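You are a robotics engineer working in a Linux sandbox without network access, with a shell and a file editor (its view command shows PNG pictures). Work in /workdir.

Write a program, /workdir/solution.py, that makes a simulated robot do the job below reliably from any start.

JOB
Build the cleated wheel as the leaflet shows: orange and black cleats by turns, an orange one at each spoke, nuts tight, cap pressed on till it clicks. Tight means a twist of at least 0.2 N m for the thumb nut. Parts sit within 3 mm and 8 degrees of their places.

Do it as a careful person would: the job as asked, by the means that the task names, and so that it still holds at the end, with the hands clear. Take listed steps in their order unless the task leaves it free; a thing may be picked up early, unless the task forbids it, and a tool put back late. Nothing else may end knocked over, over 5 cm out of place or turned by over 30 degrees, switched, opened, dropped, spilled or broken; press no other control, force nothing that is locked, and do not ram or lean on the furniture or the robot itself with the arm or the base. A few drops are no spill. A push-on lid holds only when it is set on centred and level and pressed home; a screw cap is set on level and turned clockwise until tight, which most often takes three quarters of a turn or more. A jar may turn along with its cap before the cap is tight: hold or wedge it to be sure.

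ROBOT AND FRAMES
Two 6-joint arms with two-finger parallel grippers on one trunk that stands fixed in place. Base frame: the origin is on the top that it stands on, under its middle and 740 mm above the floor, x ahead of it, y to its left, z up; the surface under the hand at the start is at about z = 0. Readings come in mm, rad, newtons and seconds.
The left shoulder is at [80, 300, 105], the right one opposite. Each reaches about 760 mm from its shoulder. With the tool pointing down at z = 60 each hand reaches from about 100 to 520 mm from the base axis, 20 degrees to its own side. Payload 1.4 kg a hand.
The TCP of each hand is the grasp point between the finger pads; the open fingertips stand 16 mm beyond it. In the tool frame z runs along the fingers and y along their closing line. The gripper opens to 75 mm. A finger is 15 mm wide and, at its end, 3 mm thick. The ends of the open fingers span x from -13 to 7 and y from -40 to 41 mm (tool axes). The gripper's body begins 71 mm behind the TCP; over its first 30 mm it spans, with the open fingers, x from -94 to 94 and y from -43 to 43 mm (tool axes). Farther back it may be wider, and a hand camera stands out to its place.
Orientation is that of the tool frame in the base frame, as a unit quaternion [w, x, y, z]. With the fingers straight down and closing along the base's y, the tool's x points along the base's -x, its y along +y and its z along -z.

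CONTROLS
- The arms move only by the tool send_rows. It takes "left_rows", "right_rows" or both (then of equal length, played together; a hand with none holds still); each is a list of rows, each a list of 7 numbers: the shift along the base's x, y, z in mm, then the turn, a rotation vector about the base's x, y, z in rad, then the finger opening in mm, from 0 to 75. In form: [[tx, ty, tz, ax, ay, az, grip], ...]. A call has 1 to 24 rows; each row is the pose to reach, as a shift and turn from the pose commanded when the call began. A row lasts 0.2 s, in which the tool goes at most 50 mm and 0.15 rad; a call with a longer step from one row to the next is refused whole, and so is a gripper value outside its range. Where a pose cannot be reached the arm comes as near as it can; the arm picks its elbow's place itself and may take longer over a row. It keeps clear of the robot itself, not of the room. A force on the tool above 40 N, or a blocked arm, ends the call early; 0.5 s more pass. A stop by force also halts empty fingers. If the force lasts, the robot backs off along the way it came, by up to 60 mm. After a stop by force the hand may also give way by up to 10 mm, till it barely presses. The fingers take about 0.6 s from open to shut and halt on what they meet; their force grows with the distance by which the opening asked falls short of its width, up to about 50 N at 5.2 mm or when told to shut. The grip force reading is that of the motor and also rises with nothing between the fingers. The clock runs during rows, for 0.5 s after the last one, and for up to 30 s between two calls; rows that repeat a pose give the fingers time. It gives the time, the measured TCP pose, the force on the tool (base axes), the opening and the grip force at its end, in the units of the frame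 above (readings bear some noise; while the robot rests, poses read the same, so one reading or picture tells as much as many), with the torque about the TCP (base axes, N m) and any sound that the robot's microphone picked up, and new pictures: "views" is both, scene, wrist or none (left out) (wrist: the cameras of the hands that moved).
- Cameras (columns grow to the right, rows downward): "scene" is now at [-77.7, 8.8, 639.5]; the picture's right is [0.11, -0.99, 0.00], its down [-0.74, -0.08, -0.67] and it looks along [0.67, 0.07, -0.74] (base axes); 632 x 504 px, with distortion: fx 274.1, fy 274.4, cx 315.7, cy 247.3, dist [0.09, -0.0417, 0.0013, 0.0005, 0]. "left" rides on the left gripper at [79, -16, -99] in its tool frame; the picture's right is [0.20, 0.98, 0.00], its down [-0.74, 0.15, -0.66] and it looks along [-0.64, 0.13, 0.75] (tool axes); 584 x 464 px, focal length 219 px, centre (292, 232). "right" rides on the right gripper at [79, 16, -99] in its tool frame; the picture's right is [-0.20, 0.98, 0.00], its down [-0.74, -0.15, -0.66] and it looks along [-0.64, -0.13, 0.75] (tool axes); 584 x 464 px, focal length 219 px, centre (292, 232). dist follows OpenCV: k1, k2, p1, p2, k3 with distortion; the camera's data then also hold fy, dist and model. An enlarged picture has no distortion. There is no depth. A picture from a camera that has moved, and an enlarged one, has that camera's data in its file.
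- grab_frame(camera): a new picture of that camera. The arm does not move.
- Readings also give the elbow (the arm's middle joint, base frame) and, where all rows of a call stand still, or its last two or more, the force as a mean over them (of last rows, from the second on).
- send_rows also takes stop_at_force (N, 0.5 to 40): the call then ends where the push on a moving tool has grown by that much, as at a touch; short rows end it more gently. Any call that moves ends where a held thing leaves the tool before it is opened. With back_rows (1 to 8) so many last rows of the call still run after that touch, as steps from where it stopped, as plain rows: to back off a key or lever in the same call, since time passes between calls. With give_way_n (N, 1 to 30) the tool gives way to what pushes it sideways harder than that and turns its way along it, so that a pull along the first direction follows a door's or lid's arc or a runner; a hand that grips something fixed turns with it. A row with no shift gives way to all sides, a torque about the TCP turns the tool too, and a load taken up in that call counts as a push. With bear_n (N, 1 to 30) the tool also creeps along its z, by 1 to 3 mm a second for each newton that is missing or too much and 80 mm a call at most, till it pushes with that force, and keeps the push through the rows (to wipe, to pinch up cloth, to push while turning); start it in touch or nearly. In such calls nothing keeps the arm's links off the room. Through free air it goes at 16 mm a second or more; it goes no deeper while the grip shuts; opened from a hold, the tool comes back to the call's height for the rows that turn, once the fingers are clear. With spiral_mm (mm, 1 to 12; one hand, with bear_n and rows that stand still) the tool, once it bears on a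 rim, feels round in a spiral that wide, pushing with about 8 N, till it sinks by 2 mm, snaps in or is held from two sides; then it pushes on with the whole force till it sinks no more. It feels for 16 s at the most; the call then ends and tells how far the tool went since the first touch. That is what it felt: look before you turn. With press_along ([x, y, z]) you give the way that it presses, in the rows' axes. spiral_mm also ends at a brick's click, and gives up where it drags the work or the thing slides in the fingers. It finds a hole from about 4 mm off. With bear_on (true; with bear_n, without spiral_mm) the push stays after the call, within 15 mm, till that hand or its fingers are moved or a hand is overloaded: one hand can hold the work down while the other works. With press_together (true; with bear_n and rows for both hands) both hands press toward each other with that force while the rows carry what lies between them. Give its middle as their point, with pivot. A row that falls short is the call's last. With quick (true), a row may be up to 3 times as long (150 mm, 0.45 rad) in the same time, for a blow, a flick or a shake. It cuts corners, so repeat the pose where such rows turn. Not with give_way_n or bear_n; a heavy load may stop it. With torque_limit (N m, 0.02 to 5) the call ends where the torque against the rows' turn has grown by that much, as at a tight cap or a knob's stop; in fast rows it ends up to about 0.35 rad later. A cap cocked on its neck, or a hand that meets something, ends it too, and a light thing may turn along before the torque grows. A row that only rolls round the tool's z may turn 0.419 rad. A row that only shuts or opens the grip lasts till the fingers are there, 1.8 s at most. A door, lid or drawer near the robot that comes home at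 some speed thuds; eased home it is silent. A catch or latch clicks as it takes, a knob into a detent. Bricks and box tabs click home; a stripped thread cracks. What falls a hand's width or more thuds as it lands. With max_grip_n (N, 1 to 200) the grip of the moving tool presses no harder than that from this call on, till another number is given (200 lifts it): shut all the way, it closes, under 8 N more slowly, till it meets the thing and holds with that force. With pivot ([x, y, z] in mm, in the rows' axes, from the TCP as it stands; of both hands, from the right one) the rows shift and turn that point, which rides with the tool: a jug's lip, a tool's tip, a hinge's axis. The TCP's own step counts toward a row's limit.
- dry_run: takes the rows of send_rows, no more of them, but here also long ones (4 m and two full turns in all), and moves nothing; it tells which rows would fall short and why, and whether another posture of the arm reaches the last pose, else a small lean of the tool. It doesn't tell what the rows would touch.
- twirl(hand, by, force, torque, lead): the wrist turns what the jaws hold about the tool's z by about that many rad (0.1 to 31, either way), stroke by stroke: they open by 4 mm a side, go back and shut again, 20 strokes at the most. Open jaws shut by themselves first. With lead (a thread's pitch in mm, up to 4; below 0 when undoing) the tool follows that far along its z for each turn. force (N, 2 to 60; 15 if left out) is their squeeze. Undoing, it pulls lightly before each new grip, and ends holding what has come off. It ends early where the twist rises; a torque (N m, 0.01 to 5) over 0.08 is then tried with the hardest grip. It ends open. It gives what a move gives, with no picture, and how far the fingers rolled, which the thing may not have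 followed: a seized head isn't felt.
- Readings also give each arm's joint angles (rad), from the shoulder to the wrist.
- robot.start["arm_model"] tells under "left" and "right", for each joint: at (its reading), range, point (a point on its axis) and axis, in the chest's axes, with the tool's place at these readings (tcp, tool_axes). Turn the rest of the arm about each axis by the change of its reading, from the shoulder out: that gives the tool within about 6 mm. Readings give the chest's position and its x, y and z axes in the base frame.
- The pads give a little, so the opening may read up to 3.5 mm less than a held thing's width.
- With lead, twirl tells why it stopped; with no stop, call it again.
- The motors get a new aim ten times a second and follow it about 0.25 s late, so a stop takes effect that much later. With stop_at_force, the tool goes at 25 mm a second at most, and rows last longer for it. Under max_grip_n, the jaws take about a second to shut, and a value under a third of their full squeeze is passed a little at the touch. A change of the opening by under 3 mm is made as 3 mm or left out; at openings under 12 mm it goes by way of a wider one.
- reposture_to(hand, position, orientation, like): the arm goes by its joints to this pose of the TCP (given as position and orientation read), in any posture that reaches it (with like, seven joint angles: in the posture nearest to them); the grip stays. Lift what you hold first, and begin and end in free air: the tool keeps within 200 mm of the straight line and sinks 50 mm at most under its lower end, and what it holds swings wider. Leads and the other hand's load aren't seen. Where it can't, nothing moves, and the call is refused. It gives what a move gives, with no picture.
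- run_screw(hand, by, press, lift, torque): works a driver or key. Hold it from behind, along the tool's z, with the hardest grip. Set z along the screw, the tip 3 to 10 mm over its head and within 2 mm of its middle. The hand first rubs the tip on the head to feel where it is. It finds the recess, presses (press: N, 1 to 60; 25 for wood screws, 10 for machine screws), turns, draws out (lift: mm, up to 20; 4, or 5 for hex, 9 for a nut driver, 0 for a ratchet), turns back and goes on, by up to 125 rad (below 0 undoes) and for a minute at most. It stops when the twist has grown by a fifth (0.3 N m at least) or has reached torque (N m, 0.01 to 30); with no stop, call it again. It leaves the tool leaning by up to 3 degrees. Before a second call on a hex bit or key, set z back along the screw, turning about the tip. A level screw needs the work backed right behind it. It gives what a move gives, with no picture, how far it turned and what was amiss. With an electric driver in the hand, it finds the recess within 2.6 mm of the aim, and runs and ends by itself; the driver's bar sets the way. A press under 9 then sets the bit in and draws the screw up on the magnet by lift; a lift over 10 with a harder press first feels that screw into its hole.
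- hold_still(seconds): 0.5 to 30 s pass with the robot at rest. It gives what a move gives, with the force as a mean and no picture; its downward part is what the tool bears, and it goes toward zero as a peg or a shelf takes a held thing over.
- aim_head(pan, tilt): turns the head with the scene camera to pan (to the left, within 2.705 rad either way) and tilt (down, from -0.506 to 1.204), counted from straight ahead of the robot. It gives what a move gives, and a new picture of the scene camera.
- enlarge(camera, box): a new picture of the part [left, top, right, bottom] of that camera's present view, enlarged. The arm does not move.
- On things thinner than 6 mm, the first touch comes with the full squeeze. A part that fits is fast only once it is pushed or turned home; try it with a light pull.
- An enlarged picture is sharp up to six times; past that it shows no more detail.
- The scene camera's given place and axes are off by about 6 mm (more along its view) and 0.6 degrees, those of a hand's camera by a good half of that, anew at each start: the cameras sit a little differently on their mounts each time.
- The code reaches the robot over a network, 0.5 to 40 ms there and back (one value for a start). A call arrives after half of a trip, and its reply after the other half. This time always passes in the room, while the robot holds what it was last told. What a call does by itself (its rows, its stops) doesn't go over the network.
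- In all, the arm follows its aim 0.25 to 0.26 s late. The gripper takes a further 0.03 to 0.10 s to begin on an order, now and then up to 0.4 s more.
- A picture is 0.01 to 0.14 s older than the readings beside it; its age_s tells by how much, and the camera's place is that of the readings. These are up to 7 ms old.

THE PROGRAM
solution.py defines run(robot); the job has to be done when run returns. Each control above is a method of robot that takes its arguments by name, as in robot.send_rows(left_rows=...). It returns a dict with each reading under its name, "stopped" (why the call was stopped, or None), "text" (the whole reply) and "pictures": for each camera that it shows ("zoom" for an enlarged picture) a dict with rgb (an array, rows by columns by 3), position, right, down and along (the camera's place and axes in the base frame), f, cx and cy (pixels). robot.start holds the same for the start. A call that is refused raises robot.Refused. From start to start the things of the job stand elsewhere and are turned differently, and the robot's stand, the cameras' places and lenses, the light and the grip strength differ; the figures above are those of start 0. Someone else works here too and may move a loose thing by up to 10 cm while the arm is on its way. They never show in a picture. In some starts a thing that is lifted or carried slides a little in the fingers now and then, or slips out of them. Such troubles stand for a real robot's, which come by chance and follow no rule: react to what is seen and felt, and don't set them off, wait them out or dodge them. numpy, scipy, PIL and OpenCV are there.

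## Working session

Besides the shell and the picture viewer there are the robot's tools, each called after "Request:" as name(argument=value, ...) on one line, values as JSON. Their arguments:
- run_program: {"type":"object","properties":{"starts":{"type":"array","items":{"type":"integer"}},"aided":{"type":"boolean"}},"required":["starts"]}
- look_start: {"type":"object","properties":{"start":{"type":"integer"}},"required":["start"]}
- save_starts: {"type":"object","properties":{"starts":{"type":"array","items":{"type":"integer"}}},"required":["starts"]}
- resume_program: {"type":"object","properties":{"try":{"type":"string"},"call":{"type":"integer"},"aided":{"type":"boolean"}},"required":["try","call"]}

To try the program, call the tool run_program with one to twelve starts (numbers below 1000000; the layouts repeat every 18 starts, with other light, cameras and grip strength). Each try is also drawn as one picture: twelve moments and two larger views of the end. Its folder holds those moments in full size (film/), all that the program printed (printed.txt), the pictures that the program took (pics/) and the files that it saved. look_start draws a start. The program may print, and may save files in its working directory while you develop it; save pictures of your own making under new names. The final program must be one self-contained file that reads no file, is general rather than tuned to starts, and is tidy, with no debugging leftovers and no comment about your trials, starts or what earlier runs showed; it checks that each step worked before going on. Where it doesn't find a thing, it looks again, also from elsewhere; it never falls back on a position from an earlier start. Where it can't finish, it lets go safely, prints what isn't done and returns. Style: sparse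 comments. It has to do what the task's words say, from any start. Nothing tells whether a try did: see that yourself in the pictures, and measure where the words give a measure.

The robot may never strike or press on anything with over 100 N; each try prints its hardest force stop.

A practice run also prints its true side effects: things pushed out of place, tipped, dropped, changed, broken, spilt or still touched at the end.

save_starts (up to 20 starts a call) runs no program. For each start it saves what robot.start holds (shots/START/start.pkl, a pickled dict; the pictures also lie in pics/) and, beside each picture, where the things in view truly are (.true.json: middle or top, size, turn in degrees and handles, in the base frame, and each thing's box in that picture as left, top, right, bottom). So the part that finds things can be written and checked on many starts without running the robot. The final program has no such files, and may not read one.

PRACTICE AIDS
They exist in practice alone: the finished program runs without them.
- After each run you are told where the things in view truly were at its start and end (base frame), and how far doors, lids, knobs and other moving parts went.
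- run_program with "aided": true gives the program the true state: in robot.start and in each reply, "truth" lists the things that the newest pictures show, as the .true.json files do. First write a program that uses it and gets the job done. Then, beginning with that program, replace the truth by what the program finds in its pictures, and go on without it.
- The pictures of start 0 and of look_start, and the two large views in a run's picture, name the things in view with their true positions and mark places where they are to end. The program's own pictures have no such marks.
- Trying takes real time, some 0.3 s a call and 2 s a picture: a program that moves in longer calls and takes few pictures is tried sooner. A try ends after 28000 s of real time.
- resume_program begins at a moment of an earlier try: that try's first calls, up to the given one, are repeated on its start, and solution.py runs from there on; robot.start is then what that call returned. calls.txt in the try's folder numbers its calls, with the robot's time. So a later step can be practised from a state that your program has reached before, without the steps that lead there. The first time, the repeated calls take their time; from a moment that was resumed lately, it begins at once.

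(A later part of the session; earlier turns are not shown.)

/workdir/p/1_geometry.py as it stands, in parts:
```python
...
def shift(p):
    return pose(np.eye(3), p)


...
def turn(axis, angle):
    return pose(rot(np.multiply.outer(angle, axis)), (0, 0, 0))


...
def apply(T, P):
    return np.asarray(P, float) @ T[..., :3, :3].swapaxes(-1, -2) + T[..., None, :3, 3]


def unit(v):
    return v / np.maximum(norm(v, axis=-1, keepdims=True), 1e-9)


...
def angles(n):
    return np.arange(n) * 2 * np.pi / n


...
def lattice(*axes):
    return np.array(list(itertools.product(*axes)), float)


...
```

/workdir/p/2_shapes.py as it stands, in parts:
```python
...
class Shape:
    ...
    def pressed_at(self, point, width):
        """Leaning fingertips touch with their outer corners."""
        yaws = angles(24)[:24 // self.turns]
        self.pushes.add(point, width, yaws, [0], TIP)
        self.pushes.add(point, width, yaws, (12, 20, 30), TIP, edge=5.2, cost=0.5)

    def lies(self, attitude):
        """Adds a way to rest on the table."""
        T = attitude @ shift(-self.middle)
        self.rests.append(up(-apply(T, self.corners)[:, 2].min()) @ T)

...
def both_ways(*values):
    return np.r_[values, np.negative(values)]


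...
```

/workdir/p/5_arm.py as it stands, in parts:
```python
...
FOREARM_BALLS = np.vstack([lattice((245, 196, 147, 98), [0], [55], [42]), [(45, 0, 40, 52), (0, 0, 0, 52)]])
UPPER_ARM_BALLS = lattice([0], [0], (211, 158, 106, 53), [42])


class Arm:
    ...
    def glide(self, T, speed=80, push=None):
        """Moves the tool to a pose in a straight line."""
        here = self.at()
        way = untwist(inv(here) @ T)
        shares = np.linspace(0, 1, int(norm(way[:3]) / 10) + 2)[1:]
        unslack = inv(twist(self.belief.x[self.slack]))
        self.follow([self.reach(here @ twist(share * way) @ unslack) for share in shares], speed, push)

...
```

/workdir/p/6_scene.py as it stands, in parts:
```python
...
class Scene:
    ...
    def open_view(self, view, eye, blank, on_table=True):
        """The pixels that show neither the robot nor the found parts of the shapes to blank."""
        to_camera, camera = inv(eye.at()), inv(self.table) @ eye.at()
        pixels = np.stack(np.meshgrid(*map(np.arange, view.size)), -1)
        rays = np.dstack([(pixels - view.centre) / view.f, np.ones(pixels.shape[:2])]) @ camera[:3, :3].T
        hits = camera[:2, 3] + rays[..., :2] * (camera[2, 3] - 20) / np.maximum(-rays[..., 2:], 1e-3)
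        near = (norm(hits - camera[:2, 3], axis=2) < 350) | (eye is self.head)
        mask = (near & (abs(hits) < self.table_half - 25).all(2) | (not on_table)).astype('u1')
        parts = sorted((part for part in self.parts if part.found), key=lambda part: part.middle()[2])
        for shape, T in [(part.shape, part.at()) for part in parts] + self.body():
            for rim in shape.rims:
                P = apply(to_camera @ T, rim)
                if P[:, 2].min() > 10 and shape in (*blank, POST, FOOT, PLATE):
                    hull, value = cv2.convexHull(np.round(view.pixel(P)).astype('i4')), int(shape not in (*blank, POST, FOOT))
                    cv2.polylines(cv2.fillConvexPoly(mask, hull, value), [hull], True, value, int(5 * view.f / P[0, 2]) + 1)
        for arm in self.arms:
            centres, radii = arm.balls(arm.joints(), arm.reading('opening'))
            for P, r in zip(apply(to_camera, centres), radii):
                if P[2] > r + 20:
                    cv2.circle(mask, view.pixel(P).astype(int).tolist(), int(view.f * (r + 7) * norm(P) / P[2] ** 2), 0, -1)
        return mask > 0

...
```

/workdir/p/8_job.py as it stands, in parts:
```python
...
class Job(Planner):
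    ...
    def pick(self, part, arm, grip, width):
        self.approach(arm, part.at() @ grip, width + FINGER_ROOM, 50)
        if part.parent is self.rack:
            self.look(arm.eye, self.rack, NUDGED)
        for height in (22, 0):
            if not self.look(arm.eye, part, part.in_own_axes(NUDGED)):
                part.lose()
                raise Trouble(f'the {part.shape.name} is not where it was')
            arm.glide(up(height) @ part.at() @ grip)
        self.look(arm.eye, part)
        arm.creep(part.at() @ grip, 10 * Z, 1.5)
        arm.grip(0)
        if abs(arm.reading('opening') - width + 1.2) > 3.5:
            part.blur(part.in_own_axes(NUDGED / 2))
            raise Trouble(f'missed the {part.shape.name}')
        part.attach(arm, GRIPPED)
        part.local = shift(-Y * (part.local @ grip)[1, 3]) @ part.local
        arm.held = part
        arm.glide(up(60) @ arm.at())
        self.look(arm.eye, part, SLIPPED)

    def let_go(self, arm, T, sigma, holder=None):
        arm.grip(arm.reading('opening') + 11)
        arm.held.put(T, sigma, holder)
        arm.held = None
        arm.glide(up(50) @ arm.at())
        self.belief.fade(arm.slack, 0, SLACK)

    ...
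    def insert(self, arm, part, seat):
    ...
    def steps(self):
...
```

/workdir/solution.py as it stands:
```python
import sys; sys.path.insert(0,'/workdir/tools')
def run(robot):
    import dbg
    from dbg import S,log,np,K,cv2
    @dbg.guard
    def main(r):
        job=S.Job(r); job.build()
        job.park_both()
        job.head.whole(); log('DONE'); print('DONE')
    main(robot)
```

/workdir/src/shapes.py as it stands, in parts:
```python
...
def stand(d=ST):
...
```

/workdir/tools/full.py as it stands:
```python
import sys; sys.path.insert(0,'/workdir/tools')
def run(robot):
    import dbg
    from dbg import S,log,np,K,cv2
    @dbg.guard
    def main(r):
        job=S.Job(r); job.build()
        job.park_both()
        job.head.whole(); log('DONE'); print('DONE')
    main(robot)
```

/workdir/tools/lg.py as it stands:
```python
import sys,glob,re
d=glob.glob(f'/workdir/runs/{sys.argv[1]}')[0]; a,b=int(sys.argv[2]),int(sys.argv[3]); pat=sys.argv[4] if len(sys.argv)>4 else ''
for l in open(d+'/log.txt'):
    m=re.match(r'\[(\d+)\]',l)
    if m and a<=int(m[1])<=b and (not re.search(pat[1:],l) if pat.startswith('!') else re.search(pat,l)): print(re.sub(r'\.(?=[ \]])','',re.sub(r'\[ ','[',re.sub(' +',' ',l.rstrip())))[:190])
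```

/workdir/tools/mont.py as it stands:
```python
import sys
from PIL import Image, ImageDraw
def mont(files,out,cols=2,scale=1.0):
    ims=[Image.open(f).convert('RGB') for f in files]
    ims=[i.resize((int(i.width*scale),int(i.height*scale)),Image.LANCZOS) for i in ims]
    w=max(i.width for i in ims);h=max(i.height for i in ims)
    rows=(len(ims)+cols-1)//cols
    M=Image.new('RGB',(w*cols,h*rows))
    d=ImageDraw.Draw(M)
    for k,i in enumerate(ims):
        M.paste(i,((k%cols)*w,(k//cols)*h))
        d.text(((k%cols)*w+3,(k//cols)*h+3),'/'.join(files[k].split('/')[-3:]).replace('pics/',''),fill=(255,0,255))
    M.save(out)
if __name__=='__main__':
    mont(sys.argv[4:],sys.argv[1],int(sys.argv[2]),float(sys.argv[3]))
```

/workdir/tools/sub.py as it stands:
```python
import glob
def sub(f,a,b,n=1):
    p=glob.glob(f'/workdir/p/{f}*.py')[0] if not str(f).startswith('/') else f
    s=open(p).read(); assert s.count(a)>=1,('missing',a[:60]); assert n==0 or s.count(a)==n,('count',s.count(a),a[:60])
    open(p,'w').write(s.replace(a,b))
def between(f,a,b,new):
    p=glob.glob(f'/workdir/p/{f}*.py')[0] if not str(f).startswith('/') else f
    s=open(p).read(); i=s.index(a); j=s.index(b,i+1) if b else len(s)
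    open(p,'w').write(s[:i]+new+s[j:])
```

```bash
cd /workdir && cat p/2_shapes.py
```

```text
# ---------------------------------------------------------------- the parts

CELL = 0.25
TIP = 14.5
THIRDS = np.radians([30, 150, 270])
STUDS = polar(48, THIRDS)
POCKETS = lattice((-75, -25, 25, 75), (-50, 0, 50))
DISC_TOP, STUD_TOP, SPINDLE_TOP = 34.0, 100.5, 119.5


class Holds:
    """Ways to put the fingers to a part: tool poses in the part's frame, with the width between the pads and a cost."""

    def __init__(self, poses=()):
        self.poses, self.widths, self.costs = np.reshape(poses, (-1, 4, 4)), np.zeros(len(poses)), np.zeros(len(poses))

    def add(self, point, width, yaws, tilts, pad=10.0, edge=0.0, cost=0.0):
        """The point comes to lie between the fingers, pad mm beyond the TCP and edge mm toward the camera."""
        yaw, tilt = lattice(yaws, np.radians(tilts)).T
        poses = shift(point) @ turn(Z, yaw) @ turn(Y, np.pi - tilt) @ shift((-edge, 0, -pad))
        self.poses = np.vstack([self.poses, poses])
        self.widths, self.costs = np.r_[self.widths, 0 * yaw + width], np.r_[self.costs, 0 * yaw + cost]


class Shape:
    """A kind of part: edges to fit, a height field that hides them, colours to find it by, solids to keep clear of."""

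    def __init__(self, name, reach, pitch, middle=(0, 0, 0), turns=1):
        self.name, self.reach, self.pitch, self.turns = name, reach, pitch, turns
        self.middle, self.symmetry, self.big = np.array(middle, float), turn(Z, angles(turns)), reach > 50
        axis = np.arange(-reach, reach + CELL, CELL, dtype='f4')
        self.x, self.y = axis[:, None], axis[None]
        self.low = np.full((len(axis), len(axis)), 1e3, 'f4')
        self.high = -self.low
        self.span = (0, 0)
        self.edges = np.zeros((0, 7))
        self.tubes, self.fillets, self.colours, self.solids = [], [], [], []
        self.grips, self.pushes, self.weight = Holds(), Holds(), 0.3
        self.rests = [shift(-self.middle * (1, 1, 0))]

    def fill(self, mask, low, high):
        mask = cv2.erode(mask.astype('u1'), np.ones((3, 3), 'u1'), borderValue=0) > 0
        self.low = np.where(mask, np.minimum(self.low, low + CELL), self.low).astype('f4')
        self.high = np.where(mask, np.maximum(self.high, high - CELL), self.high).astype('f4')
        self.span = (self.low.min(), self.high.max())

    def within(self, r, at=(0, 0)):
        return np.hypot(self.x - at[0], self.y - at[1]) < r

    def inside(self, outline):
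        corners = np.round((np.array(outline)[:, ::-1] + self.reach) / CELL).astype('i4')
        return cv2.fillPoly(np.zeros(self.low.shape, 'u1'), [corners], 1) > 0

    def add(self, P, D, bright):
        """bright is 1 or -1 where the picture is brighter left or right of the edge, seen from above."""
        self.edges = np.vstack([self.edges, np.c_[P, np.broadcast_to(D, P.shape), np.full(len(P), bright)]])

    def line(self, a, b, bright=0):
        a, b = np.array(a, float), np.array(b, float)
        length = norm(b - a)
        n = max(1, int(length / self.pitch + 0.37))
        trim = min(0.6 / length, 0.4)
        self.add(a + np.outer(trim + (1 - 2 * trim) * (np.arange(n) + 0.5) / n, b - a), unit(b - a), bright)

    def outline(self, corners, z, bright=0):
        for a, b in zip(corners[:-1], corners[1:]):
            self.line((*a, z), (*b, z), bright)

    def ring(self, r, z, at=(0, 0), bright=0):
        a = angles(max(10, int(2 * np.pi * r / self.pitch)))
        self.add(np.c_[polar(r, a) + at, 0 * a + z], np.c_[-np.sin(a), np.cos(a), 0 * a], bright)

    def tube(self, r, low, high, at=(0, 0)):
        n = max(1, int((high - low) / self.pitch + 0.37))
        self.tubes += [(*at, low + (high - low) * (i + 0.5) / n, r) for i in range(n)]

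    def fillet(self, a, b, normal, other, r):
        """The edge from a to b between two faces, rounded off with radius r."""
        a, b, n = np.array(a), np.array(b), max(1, int(norm(np.subtract(b, a)) / self.pitch - 0.5))
        inset = r * (normal + other) / (1 + normal @ other)
        self.fillets += [(*(a + (b - a) * (i + 1) / (n + 1) - inset), *unit(b - a), *(inset / r), r) for i in range(n)]

    def solid(self, low, high, r=0, half=(0, 0), at=(0, 0), lean=0.0):
        self.solids.append((turn(Y, lean) @ shift((*at, (low + high) / 2)), (*half, (high - low) / 2, r)))

    def pressed_at(self, point, width):
        """Leaning fingertips touch with their outer corners."""
        yaws = angles(24)[:24 // self.turns]
        self.pushes.add(point, width, yaws, [0], TIP)
        self.pushes.add(point, width, yaws, (12, 20, 30), TIP, edge=5.2, cost=0.5)

    def lies(self, attitude):
        """Adds a way to rest on the table."""
        T = attitude @ shift(-self.middle)
        self.rests.append(up(-apply(T, self.corners)[:, 2].min()) @ T)

    def samples(self, eye):
        """Points, directions and polarities of the edges as they look from the eye."""
        tubes, fillets = np.reshape(self.tubes, (-1, 4)), np.reshape(self.fillets, (-1, 10))
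        out = eye[:2] - tubes[:, :2]
        toward = np.arctan2(out[:, 1], out[:, 0])
        swing = np.arccos(np.minimum(tubes[:, 3] / norm(out, axis=1), 1))
        rest = np.tile([0, 0, 1, 0], (len(tubes), 1))
        sides = [np.c_[tubes[:, :2] + polar(tubes[:, 3], toward + s * swing), tubes[:, 2], rest] for s in (1, -1)]
        axis, along, corner, r = np.split(fillets, (3, 6, 9), axis=1)
        grazing = unit(np.cross(along, axis - eye))
        lean = (grazing * corner).sum(1, keepdims=True)
        crest = np.where(abs(lean) > 1, grazing * np.sign(lean), unit(corner))
        return np.vstack([self.edges, *sides, np.c_[axis + r * crest, along, 0 * r]])

    def holds(self, P):
        i = np.clip(((P[..., :2] + self.reach) / CELL + 0.5).astype(int), 0, len(self.x) - 1)
        return (P[..., 2] > self.low[i[..., 0], i[..., 1]]) & (P[..., 2] < self.high[i[..., 0], i[..., 1]])

    def hides(self, P, eye):
        ray = unit(eye - P) + 1e-9
        bounds = np.array([[-self.reach, -self.reach, self.span[0]], [self.reach, self.reach, self.span[1]]])
        cuts = (bounds[:, None] - P) / ray
        near = np.maximum(cuts.min(0).max(1), 0.6)
        far = np.minimum(cuts.max(0).min(1), norm(eye - P, axis=1))
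        hidden = far > near
        t = near[hidden, None] + np.outer((far - near)[hidden], np.linspace(0, 1, 60) ** 1.4)
        hidden[hidden] = self.holds(P[hidden, None] + t[..., None] * ray[hidden, None]).any(1)
        return hidden

    def rims(self):
        """For each solid, points round its upper and lower rim."""
        outlines = [circle(r, 16) if r else box(x, y)[:4] for _, (x, y, z, r) in self.solids]
        return [apply(T, np.vstack([level(rim, -size[2]), level(rim, size[2])]))
                for (T, size), rim in zip(self.solids, outlines)]

    def corners(self):
        return np.vstack(self.rims)

    def body(self):
        """Points spread through the part's inside."""
        P = RANDOM.uniform(self.corners.min(0), self.corners.max(0), (8000, 3))
        P = P[self.holds(P[:, None] + 0.5 * np.r_[np.eye(3), -np.eye(3)]).all(1)]
        chosen, gaps = [], norm(P - self.middle, axis=1)
        for _ in range(70):
            chosen.append(P[gaps.argmax()])
            gaps = np.minimum(gaps, norm(P - chosen[-1], axis=1))
        return np.array(chosen)


def both_ways(*values):
    return np.r_[values, np.negative(values)]


def stand_shape():
    s = Shape('stand', 76, 3, (0, 0, 50))
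    s.outline(box(69.6, 69.6), 7.9)
    s.outline(box(69.6, 69.6), 1)
    s.fill(s.inside(box(69.6, 69.6)), 0, 7.9)
    for bolt in box(59.07, 59.07)[:4]:
        s.outline(polar(5.3, np.radians(np.arange(30, 391, 60))) + bolt, 10.2, 1)
    s.ring(75.7, DISC_TOP, bright=1)
    s.ring(75.8, 29)
    s.fill(s.within(75.7), 29, DISC_TOP)
    s.ring(19, 77.5)
    s.ring(17, 79.5)
    s.fill(s.within(17), 0, 79.5)
    s.pitch = 2
    posts = [(19, DISC_TOP, 77.5, (0, 0)), (4.9, 79.5, SPINDLE_TOP - 1.5, (0, 0))]
    for r, low, high, at in posts + [(3, DISC_TOP, STUD_TOP - 1.5, at) for at in STUDS]:
        s.ring(r, low, at)
        s.tube(r, low, high, at)
        s.fill(s.within(r, at), 0, high)
        s.solid(0, high + 2, r, at=at)
    s.ring(3.9, SPINDLE_TOP)
    for at in STUDS:
        s.ring(1.87, STUD_TOP, at)
    s.solid(0, 10, half=(70, 70))
    s.solid(0, DISC_TOP, 76)
    s.colours = [('pale', 34, np.vstack([circle(35), circle(62)])), ('not pale', 34, circle(88)),
                 ('blue', 8, np.vstack([box(66, 50)[:4], box(50, 66)[:4], box(66, 66)[:4]]))]
    return s


def drum_shape():
    s = Shape('drum', 76, 3.5, (0, 0, 23), 3)
    half = np.array([(65.4, 6.38), (70.7, 6.38), (70.7, 3.43)])
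    arc = polar(74.93, np.linspace(0.0458, np.pi / 6 - 0.0458, 5))
    segment = np.vstack([half, arc, turned(half[::-1] * (1, -1), np.pi / 6)])
    wall = s.within(65.7) & ~s.within(61.85) | s.within(26) & ~s.within(19.45)
    for a in angles(12):
        outline = turned(segment, a)
        wall |= s.inside(outline)
        s.outline(outline, 46, 1)
        s.outline(turned([(65.4, -4), (65.4, 4)], a), 46, 1)
        s.outline(outline[3:8], 0)
        for corner in outline[[3, 7]]:
            s.line((*corner, 3), (*corner, 43))
        s.solids.append((turn(Z, a) @ shift((68, 0, 23)), (7, 20, 23, 0)))
    s.fill(wall, 0, 46)
    s.ring(61.85, 46, bright=-1)
    s.ring(26, 45.7, bright=1)
    s.ring(19.45, 45.7, bright=-1)
    s.pitch = 2
    for a, at in zip(THIRDS, STUDS):
        s.ring(3.4, 27.7, at, -1)
        s.ring(8, 27.7, at, 1)
        for side in ([(27, -3), (40, -3)], [(40, 3), (27, 3)]):
            s.outline(turned(side, a), 27.7, 1)
        s.fill((s.within(8, at) | s.inside(turned(box(19, 3) + (44, 0), a))) & ~s.within(3.4, at), 0, 27.7)
    s.solid(0, 46, 26)
    s.solid(0, 28, 62)
    s.colours = [('pale', 46, circle(68)), ('pale', 46, circle(22)), ('not pale', 46, circle(92)),
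                 ('not pale', 40, np.vstack([polar(40, THIRDS + a) for a in (0.7, 1.05, 1.4)]))]
    s.grips.add((0, 0, 40), 52, angles(36)[:12], (0, 10, 20, 28, 35), pad=8)
    s.pressed_at((0, 0, 46), 42)
    s.weight = 2.5
    return s


def cleat_shape(name, length, colour, dip):
    s = Shape(name, 26, 1.5, (length / 2, 0, 22.5))
    half = np.array([(0, -6), (4, -6), (4, -3), (10, -3), (10, -7), (length, -3.5)])
    outline = np.vstack([half, half[::-1] * (1, -1), half[:1]])
    faces = unit(np.cross(level(np.diff(outline, axis=0), 0), Z))
    for a, b, face in zip(outline, outline[1:], faces):
        s.fillet((*a, 45), (*b, 45), face, Z, 0.8)
        s.fillet((*a, 0), (*b, 0), face, -Z, 0.8)
    s.pitch = 2.5
    for k in (0, 1, 4, 5, 6, 7, 10, 11):
        s.fillet((*outline[k], 0), (*outline[k], 45), faces[k - 1], faces[k], 0.8)
    s.fill(cv2.erode(s.inside(outline).astype('u1'), None), 0.2, 44.8)
    s.solid(0, 45, half=(5, 7), at=(5, 0))
    s.solid(0, 45, half=(length / 2, 3.5), at=(length / 2, 0))
    s.colours = [(colour, 45, [(2, -3), (2, 3), (7, 0), (13, -3), (13, 3), (length - 3, 0)])]
    s.symmetry = shift(s.middle) @ turn(X, angles(2)) @ shift(-s.middle)
    s.grips.add((10, 0, 37), 14, angles(2), range(-20, 41, 10))
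    s.grips.add((length / 2, 0, 37), length, both_ways(np.pi / 2), range(-20, 41, 10), cost=0.25)
    for z, tilts in ((36, both_ways(48, 54, 60)), (24, both_ways(75, 90))):
        s.grips.add((10, 0, z), 14, angles(2), tilts, pad=11, cost=0.5)
        s.grips.add((length / 2, 0, z), length, both_ways(*np.pi / 2 + np.array([0, dip, -dip])), tilts, pad=11, cost=0.5)
    s.pressed_at((7, 0, 45), 0)
    s.lies(turn(Y, dip) @ turn(X, np.pi / 2))
    return s


def rack_shape():
    s = Shape('cleat holder', 103, 4, (0, 0, 10))
    s.outline(box(99.6, 74.8), 4)
    s.solid(0, 4, half=(100, 75))
    for at in POCKETS:
        outer, inner = box(15.9, 10.9) + at, box(13.5, 8) + at
        s.outline(outer, 12.7, 1)
        s.outline(inner, 12.7, -1)
        s.fill(s.inside(outer) & ~s.inside(inner), 4, 12.7)
    s.solid(0, 13, half=(91, 61))
    s.colours = [('orange', 38, POCKETS[:6]), ('dark', 38, POCKETS[6:]),
                 ('not table', 4, lattice((-94, -50, 0, 50, 94), (-68, -25, 25, 68))),
                 ('not dark', 4, lattice((-50, 0, 50), (-68, -25, 25, 68)))]
    return s


def plate_shape():
    s = Shape('clamp plate', 77, 3, (0, 0, 4), 3)
    disc = s.within(76) & ~s.within(14.43)
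    for r, z in ((76, 4), (76, 0.3), (18.9, 15.5), (14.43, 15.5), (14.43, 0.3)):
        s.ring(r, z)
    windows = polar(-45.7, THIRDS)
    for r, at in [(14.15, at) for at in windows] + [(3.7, at) for at in STUDS]:
        s.ring(r, 4, at)
        s.ring(r, 0.3, at)
        disc &= ~s.within(r, at)
    s.fill(disc, 0, 4)
    s.fill(disc & s.within(18.9), 0, 15.5)
    s.solid(0, 4, 76)
    s.solid(0, 16, 19)
    s.colours = [('blue', 4, circle(68)), ('blue', 4, circle(27)), ('not blue', 4, circle(86)),
                 ('not blue', 4, np.vstack([circle(7, 6) + at for at in windows]))]
    s.grips.add((0, 0, 11.5), 38, angles(36)[:12], (0, 10, 20, 28, 35, 42), pad=11)
    s.pressed_at((0, 0, 16), 30)
    s.weight = 1.6
    return s


def round_shape(name, steps, rings, colours, pitch=1.5):
    """A turned part from its steps (radius, low, high) and the rings (radius, height, bright) that show on it."""
    s = Shape(name, steps[-1][0] + 1, pitch, (0, 0, steps[-1][2] / 2), 24)
    for r, low, high in steps:
        s.tube(r, low + 1, high - 1)
        s.fill(s.within(r), low, high - 1)
        s.solid(low, high, r)
    for r, z, bright in rings:
        s.ring(r, z, bright=bright)
    s.colours = colours
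    s.lies(turn(Y, np.pi / 2))
    s.lies(turn(Y, np.pi))
    return s


def leaflet_shape():
    s = Shape('leaflet', 1, 1)
    s.solid(0, 300, half=(3, 212), lean=0.52)
    s.solid(0, 200, half=(50, 212), at=(165, 0))
    across = np.linspace(-200, 200, 21)
    s.colours = [('pale', 8, lattice([5], across)), ('pale', 100, lattice([57], across)),
                 ('table', 0, lattice([-12], across)), ('not pale', 8, lattice([0, 15], (-235, -225, 225, 235)))]
    return s


def finger_shape():
    """In these axes x is the tool's x, y runs along the finger and z out from its pad."""
    s = Shape('finger', 72, 2)
    inner = [(5.9, 14.1), (-5, 13.9), (-20, 0.4), (-35, -17.9), (-47.3, -32.2), (-55.2, -42.3)]
    inner = [(x, y, 0.046 * (12.5 - y)) for x, y in inner]
    outer = [inner[0], (5.8, 14.1, 2.9), (5.5, -12.4, 7.8), (6, -49.1, 22.7)]
    for a, b in [*zip(inner, inner[1:]), *zip(outer, outer[1:])]:
        s.line(a, b)
    face = s.inside([corner[:2] for corner in inner] + [(-60, -70), (6, -70)])
    s.fill(face, 0.046 * (12.5 - s.y), np.interp(s.y, (-49, -12.4, 14), (22.7, 7.8, 2.9)))
    return s


def robot_shapes():
    post, foot = Shape('camera post', 1, 1), Shape('foot of an arm', 1, 1)
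    post.solid(0, 30, 52)
    post.solid(0, 500, half=(28, 28), lean=-0.38)
    foot.solid(-105, -95, half=(40, 102))
    foot.solid(-105, 35, 42)
    return post, foot


STAND, DRUM, RACK, PLATE = stand_shape(), drum_shape(), rack_shape(), plate_shape()
LEAFLET, FINGER, (POST, FOOT) = leaflet_shape(), finger_shape(), robot_shapes()
ORANGE, BLACK = cleat_shape('orange cleat', 25, 'orange', 0.23), cleat_shape('black cleat', 19, 'black', -0.1)
NUT = round_shape('thumb nut', [(7.8, 0, 16), (12.8, 15, 25)],
                  [(12.35, 25, 0), (3.1, 25, 0), (12.8, 15, 0), (7.8, 0.5, 0), (3.5, 0, 0)],
                  [('brass', 24, circle(8)), ('not brass', 24, circle(32))])
BEARING = round_shape('bearing', [(14, 0, 13), (18, 12.5, 22)],
                      [(18, 21, 0), (13.4, 22, -1), (8, 22, 1), (5.3, 21, -1), (18, 12.5, 0), (14, 0.5, 0), (6, 0, 0)],
                      [('drab', 22, np.vstack([circle(7), circle(11), circle(14)])), ('table', 16, circle(36))], 2)
CAP = round_shape('cap', [(12.82, 0, 16)], [(10.05, 16, 0), (12.82, 12.3, 0), (12.82, 0.5, 0), (6, 0, 0)],
                  [('red', 15, circle(7)), ('not red', 15, circle(30))])
FROM_ABOVE, FROM_BELOW = (0, 10, 20, 28, 35, *both_ways(42, 45, 48, 90)), (180, *both_ways(132, 135, 138))
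NUT.grips.add((0, 0, 20), 26, [0], FROM_ABOVE)
NUT.grips.add((0, 0, 6), 16, [0], FROM_BELOW)
BEARING.grips.add((0, 0, 18), 36, [0], FROM_ABOVE, pad=11)
BEARING.grips.add((0, 0, 4), 28, [0], FROM_BELOW, pad=11)
CAP.grips.add((0, 0, 9), 26, [0], FROM_ABOVE, pad=11)
CAP.grips.add((0, 0, 5), 26, [0], FROM_BELOW, pad=11)
BEARING.pressed_at((0, 0, 22), 24)
CAP.pressed_at((0, 0, 16), 8)
```

```bash
cd /workdir && for d in $(grep -l 'left the tool' runs/*/log.txt); do echo $d; n=$(grep -m1 'left the tool' $d | sed -E 's/^\[([0-9]+)\].*/\1/'); python3 tools/lg.py $(basename $(dirname $d)) $((n-4)) $((n+1)) '!dry_run|match' | cut -c1-170 | tail -5;  grep -E "^ *$n[ :.]" $(dirname $d)/calls.txt | cut -c1-100; grep -c 'send_rows.*left the tool' $d; done; ls runs/040_start13
```

```text
runs/034_start2/log.txt
[508] grip right (0,) 24.8 60.0
[509] move right 7 [299 -469 88] err [-0.2 0.2 -1 ] [-0 3 1 0 -0 3] F [0.5 -0.6 -1.3]
[511] send_rows ['stopped in row 9 (right hand): the held thing left the tool; the commanded pose is now the measured one'] stopped in row 9 (right hand): the held thing 
[511] TROUBLE the right arm stopped: stopped in row 9 (right hand): the held thing left the tool; the commanded pose is now the measured one
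[512] grip left (np.float64(57.2),) 57.1 0.0
511 503.9 s send_rows
1
runs/035_start2/log.txt
[433] grip right (0,) 12.5 60.0
[434] move right 6 [251 -299 109] err [-0.1 0.2 1.2] [-0 2 -6 7 -1 -0] F [-0.2 0.3 -0.7]
[436] send_rows ['stopped in row 19 (right hand): the held thing left the tool; the commanded pose is now the measured one'] stopped in row 19 (right hand): the held thin
[437] TROUBLE the right arm stopped: stopped in row 19 (right hand): the held thing left the tool; the commanded pose is now the measured one
436 431.4 s send_rows
1
runs/040_start11/log.txt
[864] grip right (0,) 25.1 56.0
[865] move right 7 [639 -397 87] err [-1.3 -0.6 -0.3] [-0 -4 8 -0 4 1] F [-3.7 0.5 -2.7]
[868] send_rows ['stopped in row 6 (right hand): the held thing left the tool; the commanded pose is now the measured one'] stopped in row 6 (right hand): the held thing 
[869] TROUBLE the right arm stopped: stopped in row 6 (right hand): the held thing left the tool; the commanded pose is now the measured one
868 623.3 s send_rows
1
runs/040_start13/log.txt
[1041] grip right (0,) 12.4 53.2
[1042] move right 6 [264 -548 111] err [1.3 -0.4 -0.8] [2 7 -6 2 1 8] F [-0.2 0 -0.2]
[1045] send_rows ['heard: thud', 'stopped in row 11 (right hand): the held thing left the tool; the commanded pose is now the measured one'] stopped in row 11 (right hand
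[1046] TROUBLE the right arm stopped: stopped in row 11 (right hand): the held thing left the tool; the commanded pose is now the measured one
1045 691.0 s send_rows
1
calls.txt
ck
film
film.png
log.txt
m.pkl
ov
pics
printed.txt
rows.pkl
solution.py
```

```bash
cd /workdir && ls runs/040_start13/film; python3 tools/lg.py 040_start13 1045 9999 'LOCATE|TROUBLE|PLAN' | head -12; tail -c 1500 runs/040_start13/printed.txt; cat tools/pic.py; ls runs/040_start13/pics | tail -8
```

```text
00_0s.png
01_33s.png
02_75s.png
03_100s.png
04_157s.png
05_222s.png
06_348s.png
07_486s.png
08_603s.png
09_696s.png
10_781s.png
11_800s.png
[1046] TROUBLE the right arm stopped: stopped in row 11 (right hand): the held thing left the tool; the commanded pose is now the measured one
[1060] LOCATE black cleat [144 336 10] False [102.8 336 15.4] [-0.38 0.15 -0.91]
[1064] LOCATE black cleat [148 -316 10] False [148.9 -309.7 23.8] [0.25 -0.59 -0.77]
[1077] LOCATE black cleat [144 336 10] False [106.4 339.1 25.7] [-0.39 0.05 -0.92]
[1085] LOCATE black cleat [124 312 10] False [100.7 337.4 19.2] [-0.18 0.03 -0.98]
[1100] LOCATE black cleat [368 -584 10] False [359.3 -593.3 22.5] [0 0 1]
[1111] LOCATE black cleat [124 312 10] False [101.7 334.3 24.6] [-0.2 -0.15 -0.97]
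[1124] LOCATE black cleat [472 -464 10] False [468.5 -417.1 21.4] [0.42 0.29 -0.86]
[1143] LOCATE black cleat [336 -340 10] True [322.9 -338.2 7.8] [-1 0.03 -0.01]
[1144] TROUBLE no way to take the black cleat
[1144] TROUBLE no way to take the black cleat
[1144] TROUBLE no way to take the black cleat
.pick(part, *self.choose_grip(part, seat))
                     ~~~~~~~~~~~~~~~~^^^^^^^^^^^^
  File "/workdir/p/8_job.py", line 92, in choose_grip
    raise Trouble(f'no way to take the {part.shape.name}')
sol.Trouble: no way to take the black cleat

"""pic.py RUN cols scale call... : pictures taken at these calls"""
import sys,glob,re; sys.path.insert(0,'/workdir/tools')
from mont import mont
def pics(d):
    calls=[int(l.split()[0]) for l in open(d+'/calls.txt') if re.search('enlarge|grab_frame|aim_head',l) and l[0].isdigit()]
    files=sorted((f for f in glob.glob(d+'/pics/*.png') if not f.split('/')[-1].startswith('000_')),key=lambda f:int(f.split('/')[-1].split('_')[0]))
    return calls,files
if __name__=='__main__':
    d=glob.glob(f'/workdir/runs/{sys.argv[1]}')[0]
    calls,files=pics(d); print(len(calls),len(files))
    m=dict(zip(calls[::-1],files[::-1]))
    mont([m[int(k)] for k in sys.argv[4:]],'/workdir/tmp/a.png',int(sys.argv[2]),float(sys.argv[3]))
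936_zoom.json
936_zoom.png
939_zoom.json
939_zoom.png
992_zoom.json
992_zoom.png
994_zoom.json
994_zoom.png
```

```bash
cd /workdir && cat p/3_vision.py; grep -n "^def \|^[A-Z]" p/1_geometry.py; sed -n '/^def distances/,/^def /p' p/1_geometry.py
```

```text
# ---------------------------------------------------------------- pictures

TABLE_COLOUR = (110, 140, 132)
GRID_STEP = 4
GRID = np.stack(np.meshgrid(np.arange(-500, 900, GRID_STEP), np.arange(-900, 900, GRID_STEP), 0, indexing='ij'), -1)[:, :, 0]


class View:
    """A picture without distortion, and its pinhole. gain evens out the camera's brightness and colour cast."""

    def __init__(self, picture, gain=None):
        rgb = np.ascontiguousarray(picture['rgb'], 'u1')
        self.f = float(picture['f'])
        self.centre = np.array([picture['cx'], picture['cy']]) - 0.5
        self.size = np.array(rgb.shape[1::-1])
        self.lens = np.array([[self.f, 0, self.centre[0]], [0, self.f, self.centre[1]], [0, 0, 1]])
        self.distortion = np.array(picture.get('dist', np.zeros(5)), float)
        if self.distortion.any():
            rgb = cv2.undistort(rgb, self.lens, self.distortion)
        if gain is None:
            red, green, blue = rgb.transpose(2, 0, 1)
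            table = rgb[(green > 1.1 * red) & (green > 0.9 * blue) & (green > 50)]
            gain = TABLE_COLOUR / np.median(table, 0) if len(table) > 500 else np.ones(3)
        self.gain = gain
        self.rgb = (rgb * gain).astype('f4')
        u, _, v = np.linalg.svd(np.array([picture['right'], picture['down'], picture['along']]).T)
        self.given = pose(u @ v, picture['position'])
        self.tone = np.sqrt(self.rgb + 10) * 10
        self.blurs, self.maps, self.masks = {}, {}, {}

    def pixel(self, P):
        return self.f * P[..., :2] / np.maximum(P[..., 2:], 1.0) + self.centre

    def shows(self, P, margin=4):
        uv = self.pixel(P)
        return (P[..., 2] > 1) & (uv > margin).all(-1) & (uv < self.size - 1 - margin).all(-1)

    def blurred(self, sigma):
        if sigma not in self.blurs:
            self.blurs[sigma] = cv2.GaussianBlur(self.tone, (0, 0), sigma)
        return self.blurs[sigma]

    def mask(self, colour):
        if not self.masks:
            rgb = cv2.GaussianBlur(self.rgb, (0, 0), 0.6)
            h, s, v = cv2.split(cv2.cvtColor(rgb, cv2.COLOR_RGB2HSV))
            table = (abs(h - 160) < 32) & (s > 0.08) & (s < 0.42) & (v > 55)
            self.masks = {'table': table,
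                          'orange': (abs(h - 23) < 11) & (s > 0.5) & (v > 25),
                          'brass': (abs(h - 56) < 23) & (s > 0.46) & (v > 20),
                          'red': (abs(h - 178) > 165) & (s > 0.45) & (v > 35),
                          'blue': (abs(h - 218) < 22) & (s > 0.22) & (v > 30),
                          'pale': (s < 0.36) & (v > 115) & ((h < 90) | (s < 0.06)),
                          'dark': v < 68,
                          'black': (v < 60) & (np.ptp(rgb, axis=2) < 12),
                          'drab': ~table & ((s < 0.4) | (v < 45))}
        return ~self.masks[colour[4:]] if colour.startswith('not ') else self.masks[colour]

    def steps(self, uv, normal, bright, span):
        """The four best steps of colour on each sample's normal: offsets in pixels and strengths up to 1."""
        stride = int(2 ** np.clip(np.floor(np.log2(span / 10)), 0, 3))
        n = int(span / stride) + 3
        s = np.arange(-n, n + 1) * stride
        line = uv[:, None] + s[:, None] * normal[:, None]
        side = stride * normal[:, None, ::-1] * (1, -1)
        lines = [cv2.remap(self.blurred(0.7 * stride), (line + k * side).astype('f4'), None, cv2.INTER_LINEAR,
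                           borderMode=cv2.BORDER_REPLICATE) for k in range(-2, 3)]
        profile = sum(lines) / 5
        slope = profile[:, 2:] - profile[:, :-2]
        size = norm(slope, axis=2)
        a, b, c = size[:, :-2], size[:, 1:-1], size[:, 2:]
        good = (b > a) & (b >= c) & (bright[:, None] * slope[:, 1:-1].sum(2) >= 0)
        good &= norm((lines[3] - lines[1])[:, 2:-2], axis=2) < 0.5 * b + 1.5
        offset = s[2:-2] + stride * 0.5 * (a - c) / np.minimum(a - 2 * b + c, -1e-6)
        strength = good * b ** 3 / (b ** 3 + 7.0 ** 3) * (0.6 + 0.4 * np.tanh(b / 30))
        best = np.argsort(-strength, axis=1)[:, :4]
        return np.take_along_axis(offset * good, best, 1), np.take_along_axis(strength, best, 1)

    def edge_maps(self, scale):
        """Nearness to an edge for each of eight directions of its normal, in cells of scale pixels."""
        if not self.maps:
            gx, gy = (cv2.Sobel(self.blurred(1.2), -1, *way) / 4 for way in ((1, 0), (0, 1)))
            xx, yy, xy = (np.einsum('ijk,ijk->ij', a, b) for a, b in ((gx, gx), (gy, gy), (gx, gy)))
            angle = np.arctan2(2 * xy, xx - yy)
            strength = (xx + yy) ** 1.5 / ((xx + yy) ** 1.5 + 5.0 ** 3)
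            self.maps[0] = [(strength * np.maximum(np.cos(angle - float(a)), 0) ** 2).astype('f4') for a in angles(8)]
        if scale not in self.maps:
            cell = np.ones((scale + 1, scale + 1), 'u1')
            maps = np.array([cv2.GaussianBlur(cv2.dilate(m, cell)[::scale, ::scale], (0, 0), 0.8) for m in self.maps[0]])
            self.maps[scale] = maps - 0.5 * maps.mean(0)
        return self.maps[scale]

    def rate(self, edges, poses, blur):
        """How well the edges lie on the picture's, within about blur pixels, at each of many poses."""
        edges = edges[::len(edges) // 200 + 1].astype('f4')
        scale = int(2 ** np.clip(np.round(np.log2(blur)), 1, 4))
        scores = []
        for T in np.array_split(poses.astype('f4'), len(poses) // 500 + 1):
            R = T[:, :3, :3].swapaxes(1, 2)
            P = edges[:, :3] @ R + T[:, None, :3, 3]
            n = normals(P, edges[:, 3:6] @ R)
            k = np.round(np.arctan2(n[..., 1], n[..., 0]) * 8 / np.pi).astype(int) % 8
            uv = (np.clip(self.pixel(P) + scale / 2, 0, self.size - 1) / scale).astype(int)
            scores.append((self.edge_maps(scale)[k, uv[..., 1], uv[..., 0]] * self.shows(P)).mean(1))
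        return np.concatenate(scores)

    def fit(self, edges, T, x, prior, widths):
        """Changes x till the edges at T @ twist(x) lie on the picture's, searching ever narrower widths in mm.

        prior is the information on x about zero. Gives x, the picture's information on it and each edge's support.
        """
        x = np.array(x, float)
        for width in widths:
            near = T @ twist(x + 1e-5 * np.eye(7, 6, -1))
            P = apply(near, edges[:, :3])
            uv, n = self.pixel(P), normals(P[0], edges[:, 3:6] @ near[0, :3, :3].T)
            J = ((uv[1:] - uv[0]) * n).sum(2).T / 1e-5
            sigma = max(width * self.f / max(np.median(P[0, :, 2]), 30), 0.8)
            offset, strength = self.steps(uv[0], n, edges[:, 6], 2.5 * sigma)
            first = x
            for _ in range(4):
                gap = offset - (J @ (x - first))[:, None]
                w = strength * np.exp(-0.5 * (gap / sigma) ** 2)
                support = w.max(1)
                w = w * w / np.maximum(support[:, None], 1e-9)
                w /= (w.sum(1, keepdims=True) + 0.25) * sigma ** 2 * (1 + len(edges) / 60)
                info = J.T @ (w.sum(1)[:, None] * J)
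                x = x + solve(info + prior, J.T @ (w * gap).sum(1) - prior @ x)
        return x, info, support


def normals(P, D):
    """Picture normals of edges given in camera axes, pointing to their left."""
    along = unit(D[..., :2] * P[..., 2:] - P[..., :2] * D[..., 2:])
    return np.stack([along[..., 1], -along[..., 0]], -1)


def overhead(view, camera, mask, z):
    """A mask of the picture as it falls on the level plane at height z."""
    uv = view.pixel(apply(inv(camera), (GRID + z * Z).reshape(-1, 3))).reshape(*GRID.shape[:2], 2)
    return cv2.remap(mask.astype('f4'), np.clip(uv, -9, 9999).astype('f4'), None, cv2.INTER_LINEAR)


def spots(view, camera, colours, yaws, open_view, count):
    """The poses on the table at which the picture is most like a pattern of colours, best first."""
    masks = [np.where(open_view, view.mask(colour), 0.7 * colour.startswith(('not', 'table'))) for colour, _, _ in colours]
    layers = [overhead(view, camera, mask, z) for mask, (_, z, _) in zip(masks, colours)]
    best, best_yaw = np.zeros((2, *GRID.shape[:2]))
    for yaw in yaws:
        score = 1
        for layer, (_, _, points) in zip(layers, colours):
            cells = np.round(turned(points, yaw) / GRID_STEP).astype(int)
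            half = abs(cells).max()
            kernel = np.zeros((2 * half + 1, 2 * half + 1), 'f4')
            np.add.at(kernel, tuple((cells + half).T), 1 / len(cells))
            score = score * cv2.filter2D(layer, -1, kernel, borderType=cv2.BORDER_CONSTANT)
        best_yaw[score > best] = yaw
        best = np.maximum(best, score)
    found = []
    while len(found) < count and best.max() > 0.2:
        i = cheapest(-best)
        found.append(shift(GRID[i]) @ turn(Z, best_yaw[i]))
        best[norm(GRID - GRID[i], axis=2) < 20 + norm(colours[0][2], axis=1).max()] = 0
    return found


def climb(shape, poses, silhouettes, freedom):
    """Shifts and turns each pose till the shape lies within the silhouettes, given as view, camera and mask."""
    maps = [sum(cv2.GaussianBlur(mask.astype('f4'), (0, 0), sigma) for sigma in (1, 4, 16)) / 3 for _, _, mask in silhouettes]
    body, poses = shape.body - shape.middle, poses.reshape(-1, 4, 4) @ shift(shape.middle)
    for size in np.geomspace(14, 0.6, 36):
        steps = RANDOM.normal(0, size * np.repeat([1, 0.7 / shape.reach], 3) * freedom, (len(poses), 8, 6))
        steps[:, 0] = 0
        trials = pose(rot(steps[..., 3:]) @ poses[:, None, :3, :3], poses[:, None, :3, 3] + steps[..., :3])
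        score = 0
        for (view, camera, _), soft in zip(silhouettes, maps):
            uv = view.pixel(apply(inv(camera) @ trials, body)).reshape(-1, len(body), 2)
            score = score + cv2.remap(soft, np.clip(uv, -9, 9999).astype('f4'), None, cv2.INTER_LINEAR).mean(1).reshape(-1, 8)
        poses = trials[np.arange(len(poses)), score.argmax(1)]
    return poses[np.argsort(-score.max(1))] @ shift(-shape.middle)
3:Lengths are in mm, angles in rad, poses are 4 x 4 matrices. One Kalman filter holds the errors of the arms and
17:X, Y, Z = np.eye(3)
18:RANDOM = np.random.default_rng(0)
27:def rot(v):
32:def rotvec(R):
36:def pose(R, p):
42:def shift(p):
46:def up(z):
50:def turn(axis, angle):
54:def twist(x):
58:def untwist(T):
62:def apply(T, P):
66:def unit(v):
70:def polar(r, angle):
74:def angles(n):
78:def circle(r, n=24):
82:def turned(points, angle):
86:def box(x, y):
90:def lattice(*axes):
94:def level(points, z):
98:def dense(waypoints, n):
103:def outside(a, b):
108:def distances(points, solids, limit=70.0):
120:def cheapest(cost):
def distances(points, solids, limit=70.0):
    """How far the points are from the nearest solid, a box of half sizes x, y, z that is widened by r."""
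    flat = np.reshape(points, (-1, 3)).astype('f4')
    gaps = np.full(len(flat), float(limit))
    for T, (x, y, z, r) in solids:
        P = abs((flat - T[:3, 3].astype('f4')) @ T[:3, :3].astype('f4')).T
        a, b, c = P[0] - x, P[1] - y, P[2] - z
        near = np.flatnonzero((c < limit) & (a < r + limit) & (b < r + limit))
        gaps[near] = np.minimum(gaps[near], outside(outside(a[near], b[near]) - r, c[near]))
    return gaps.reshape(np.shape(points)[:-1])


def cheapest(cost):
```

```bash
cd /workdir && grep -E 'enlarge|grab' runs/040_start13/calls.txt | awk '$1>1046{printf "%s ", $1}'; python3 tools/pic.py 040_start13 3 0.6 $(grep -E 'enlarge|grab' runs/040_start13/calls.txt | awk '$1>1046{print $1}' | sed -n '1p;2p;$p')
```

```text
1050 1051 1056 1059 1060 1061 1064 1067 1068 1073 1076 1077 1078 1081 1084 1085 1090 1091 1095 1099 1100 1101 1102 1107 1110 1111 1116 1117 1120 1123 1124 1125 1128 1129 1132 1133 1136 1139 1140 1143 1144 369 369
```

View /workdir/tmp/a.png

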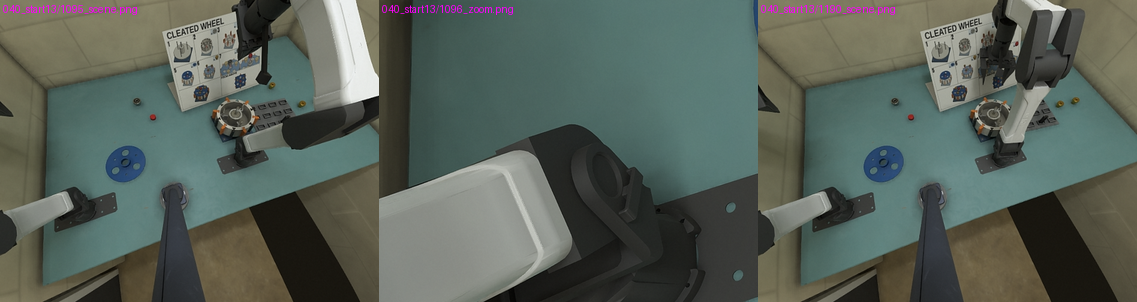

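```bash
cd /workdir && python3 tools/pic.py 040_start13 3 0.7 1128 1136 1143
```

```text
369 369
```

View /workdir/tmp/a.png

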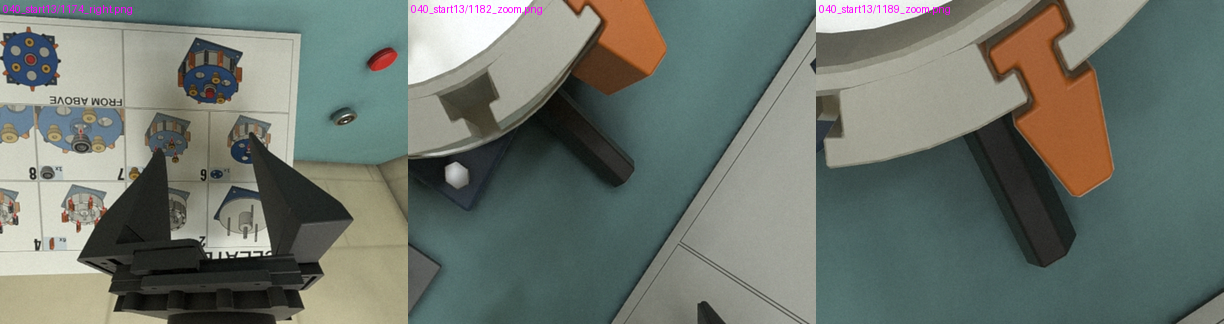

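```bash
cd /workdir && python3 - <<'E'
import sys; sys.path.insert(0,'tools')
from sub import *
sub(2,"pad=10.0, edge=0.0, cost=0.0):","pad=10.0, edge=0.0, cost=0.0, rolls=(0,)):")
sub(2,"""        yaw, tilt = lattice(yaws, np.radians(tilts)).T
        poses = shift(point) @ turn(Z, yaw) @ turn(Y, np.pi - tilt) @ shift((-edge, 0, -pad))
""","""        yaw, tilt, roll = lattice(yaws, np.radians(tilts), np.radians(rolls)).T
        poses = shift(point) @ turn(Z, yaw) @ turn(Y, np.pi - tilt) @ turn(Z, roll) @ shift((-edge, 0, -pad))
""")
between(2,"    for z, tilts in ((36, both_ways(48","    s.pressed_at((7, 0, 45)","""    for z, tilts, cost in ((36, (48, 54, 60), 0.5), (24, (75, 90), 0.5), (38, (70, 80, 90, 105), 0.8)):
        s.grips.add((10, 0, z), 14, angles(2), both_ways(*tilts), pad=11, cost=cost)
        s.grips.add((length / 2, 0, z), length, both_ways(*np.pi / 2 + np.array([0, dip, -dip])), both_ways(*tilts), pad=11, cost=cost)
    s.grips.add((10, 0, 22.5), 45, angles(24), [90], pad=11, cost=0.8, rolls=[90])
""")
between(2,"FROM_ABOVE, FROM_BELOW =","NUT.grips.add((0, 0, 20)","""FROM_ABOVE = (0, 10, 20, 28, 35, *both_ways(42, 45, 48, 60, 75, 90, 105))
FROM_BELOW = (180, *both_ways(120, 132, 135, 138, 160))
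""")
sub(2,"""    s.colours = colours
    s.lies(""","""    s.colours = colours
    s.grips.add(s.middle, steps[-1][2], [0], [90], pad=11, cost=0.8, rolls=(90, -90))
    s.lies(""")
sub(2,"DISC_TOP, STUD_TOP, SPINDLE_TOP = 34.0, 100.5, 119.5","DISC_TOP, STUD_TOP, SPINDLE_TOP, WHEEL_RADIUS = 34.0, 100.5, 119.5, 91.0")
sub(6,"for P, r in zip(apply(to_camera, centres), radii):","for P, r in zip(apply(to_camera, np.vstack([centres, arm.base])), [*radii, SHOULDER_RADIUS]):")
sub(5,"UPPER_ARM_BALLS = lattice([0], [0], (211, 158, 106, 53), [42])\n","UPPER_ARM_BALLS = lattice([0], [0], (211, 158, 106, 53), [42])\nSHOULDER_RADIUS = 66\n")
sub(8,"""        arm.held = part
        arm.glide(up(60) @ arm.at())
""","""        arm.held = part
        self.draw_out(arm, part)
        arm.glide(up(60) @ arm.at())
""")
sub(8,"""    def let_go(""","""    def draw_out(self, arm, part):
        \"\"\"Brings a part out from under the wheel, if it lies there.\"\"\"
        P = apply(part.at(), part.shape.corners) - self.stand.at()[:3, 3]
        under = WHEEL_RADIUS + 4 - norm(P[:, :2], axis=1).min()
        if under > 0 and P[:, 2].min() < 20 and part.lost:
            arm.glide(shift(under * unit(P.mean(0) * (1, 1, 0)) + 2 * Z) @ arm.at(), 30)

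    def let_go(""")
E
cp tools/full.py solution.py; free -m | head -2
```

```text
               total        used        free      shared  buff/cache   available
Mem:            3984         372        3386          13         475        3612
```

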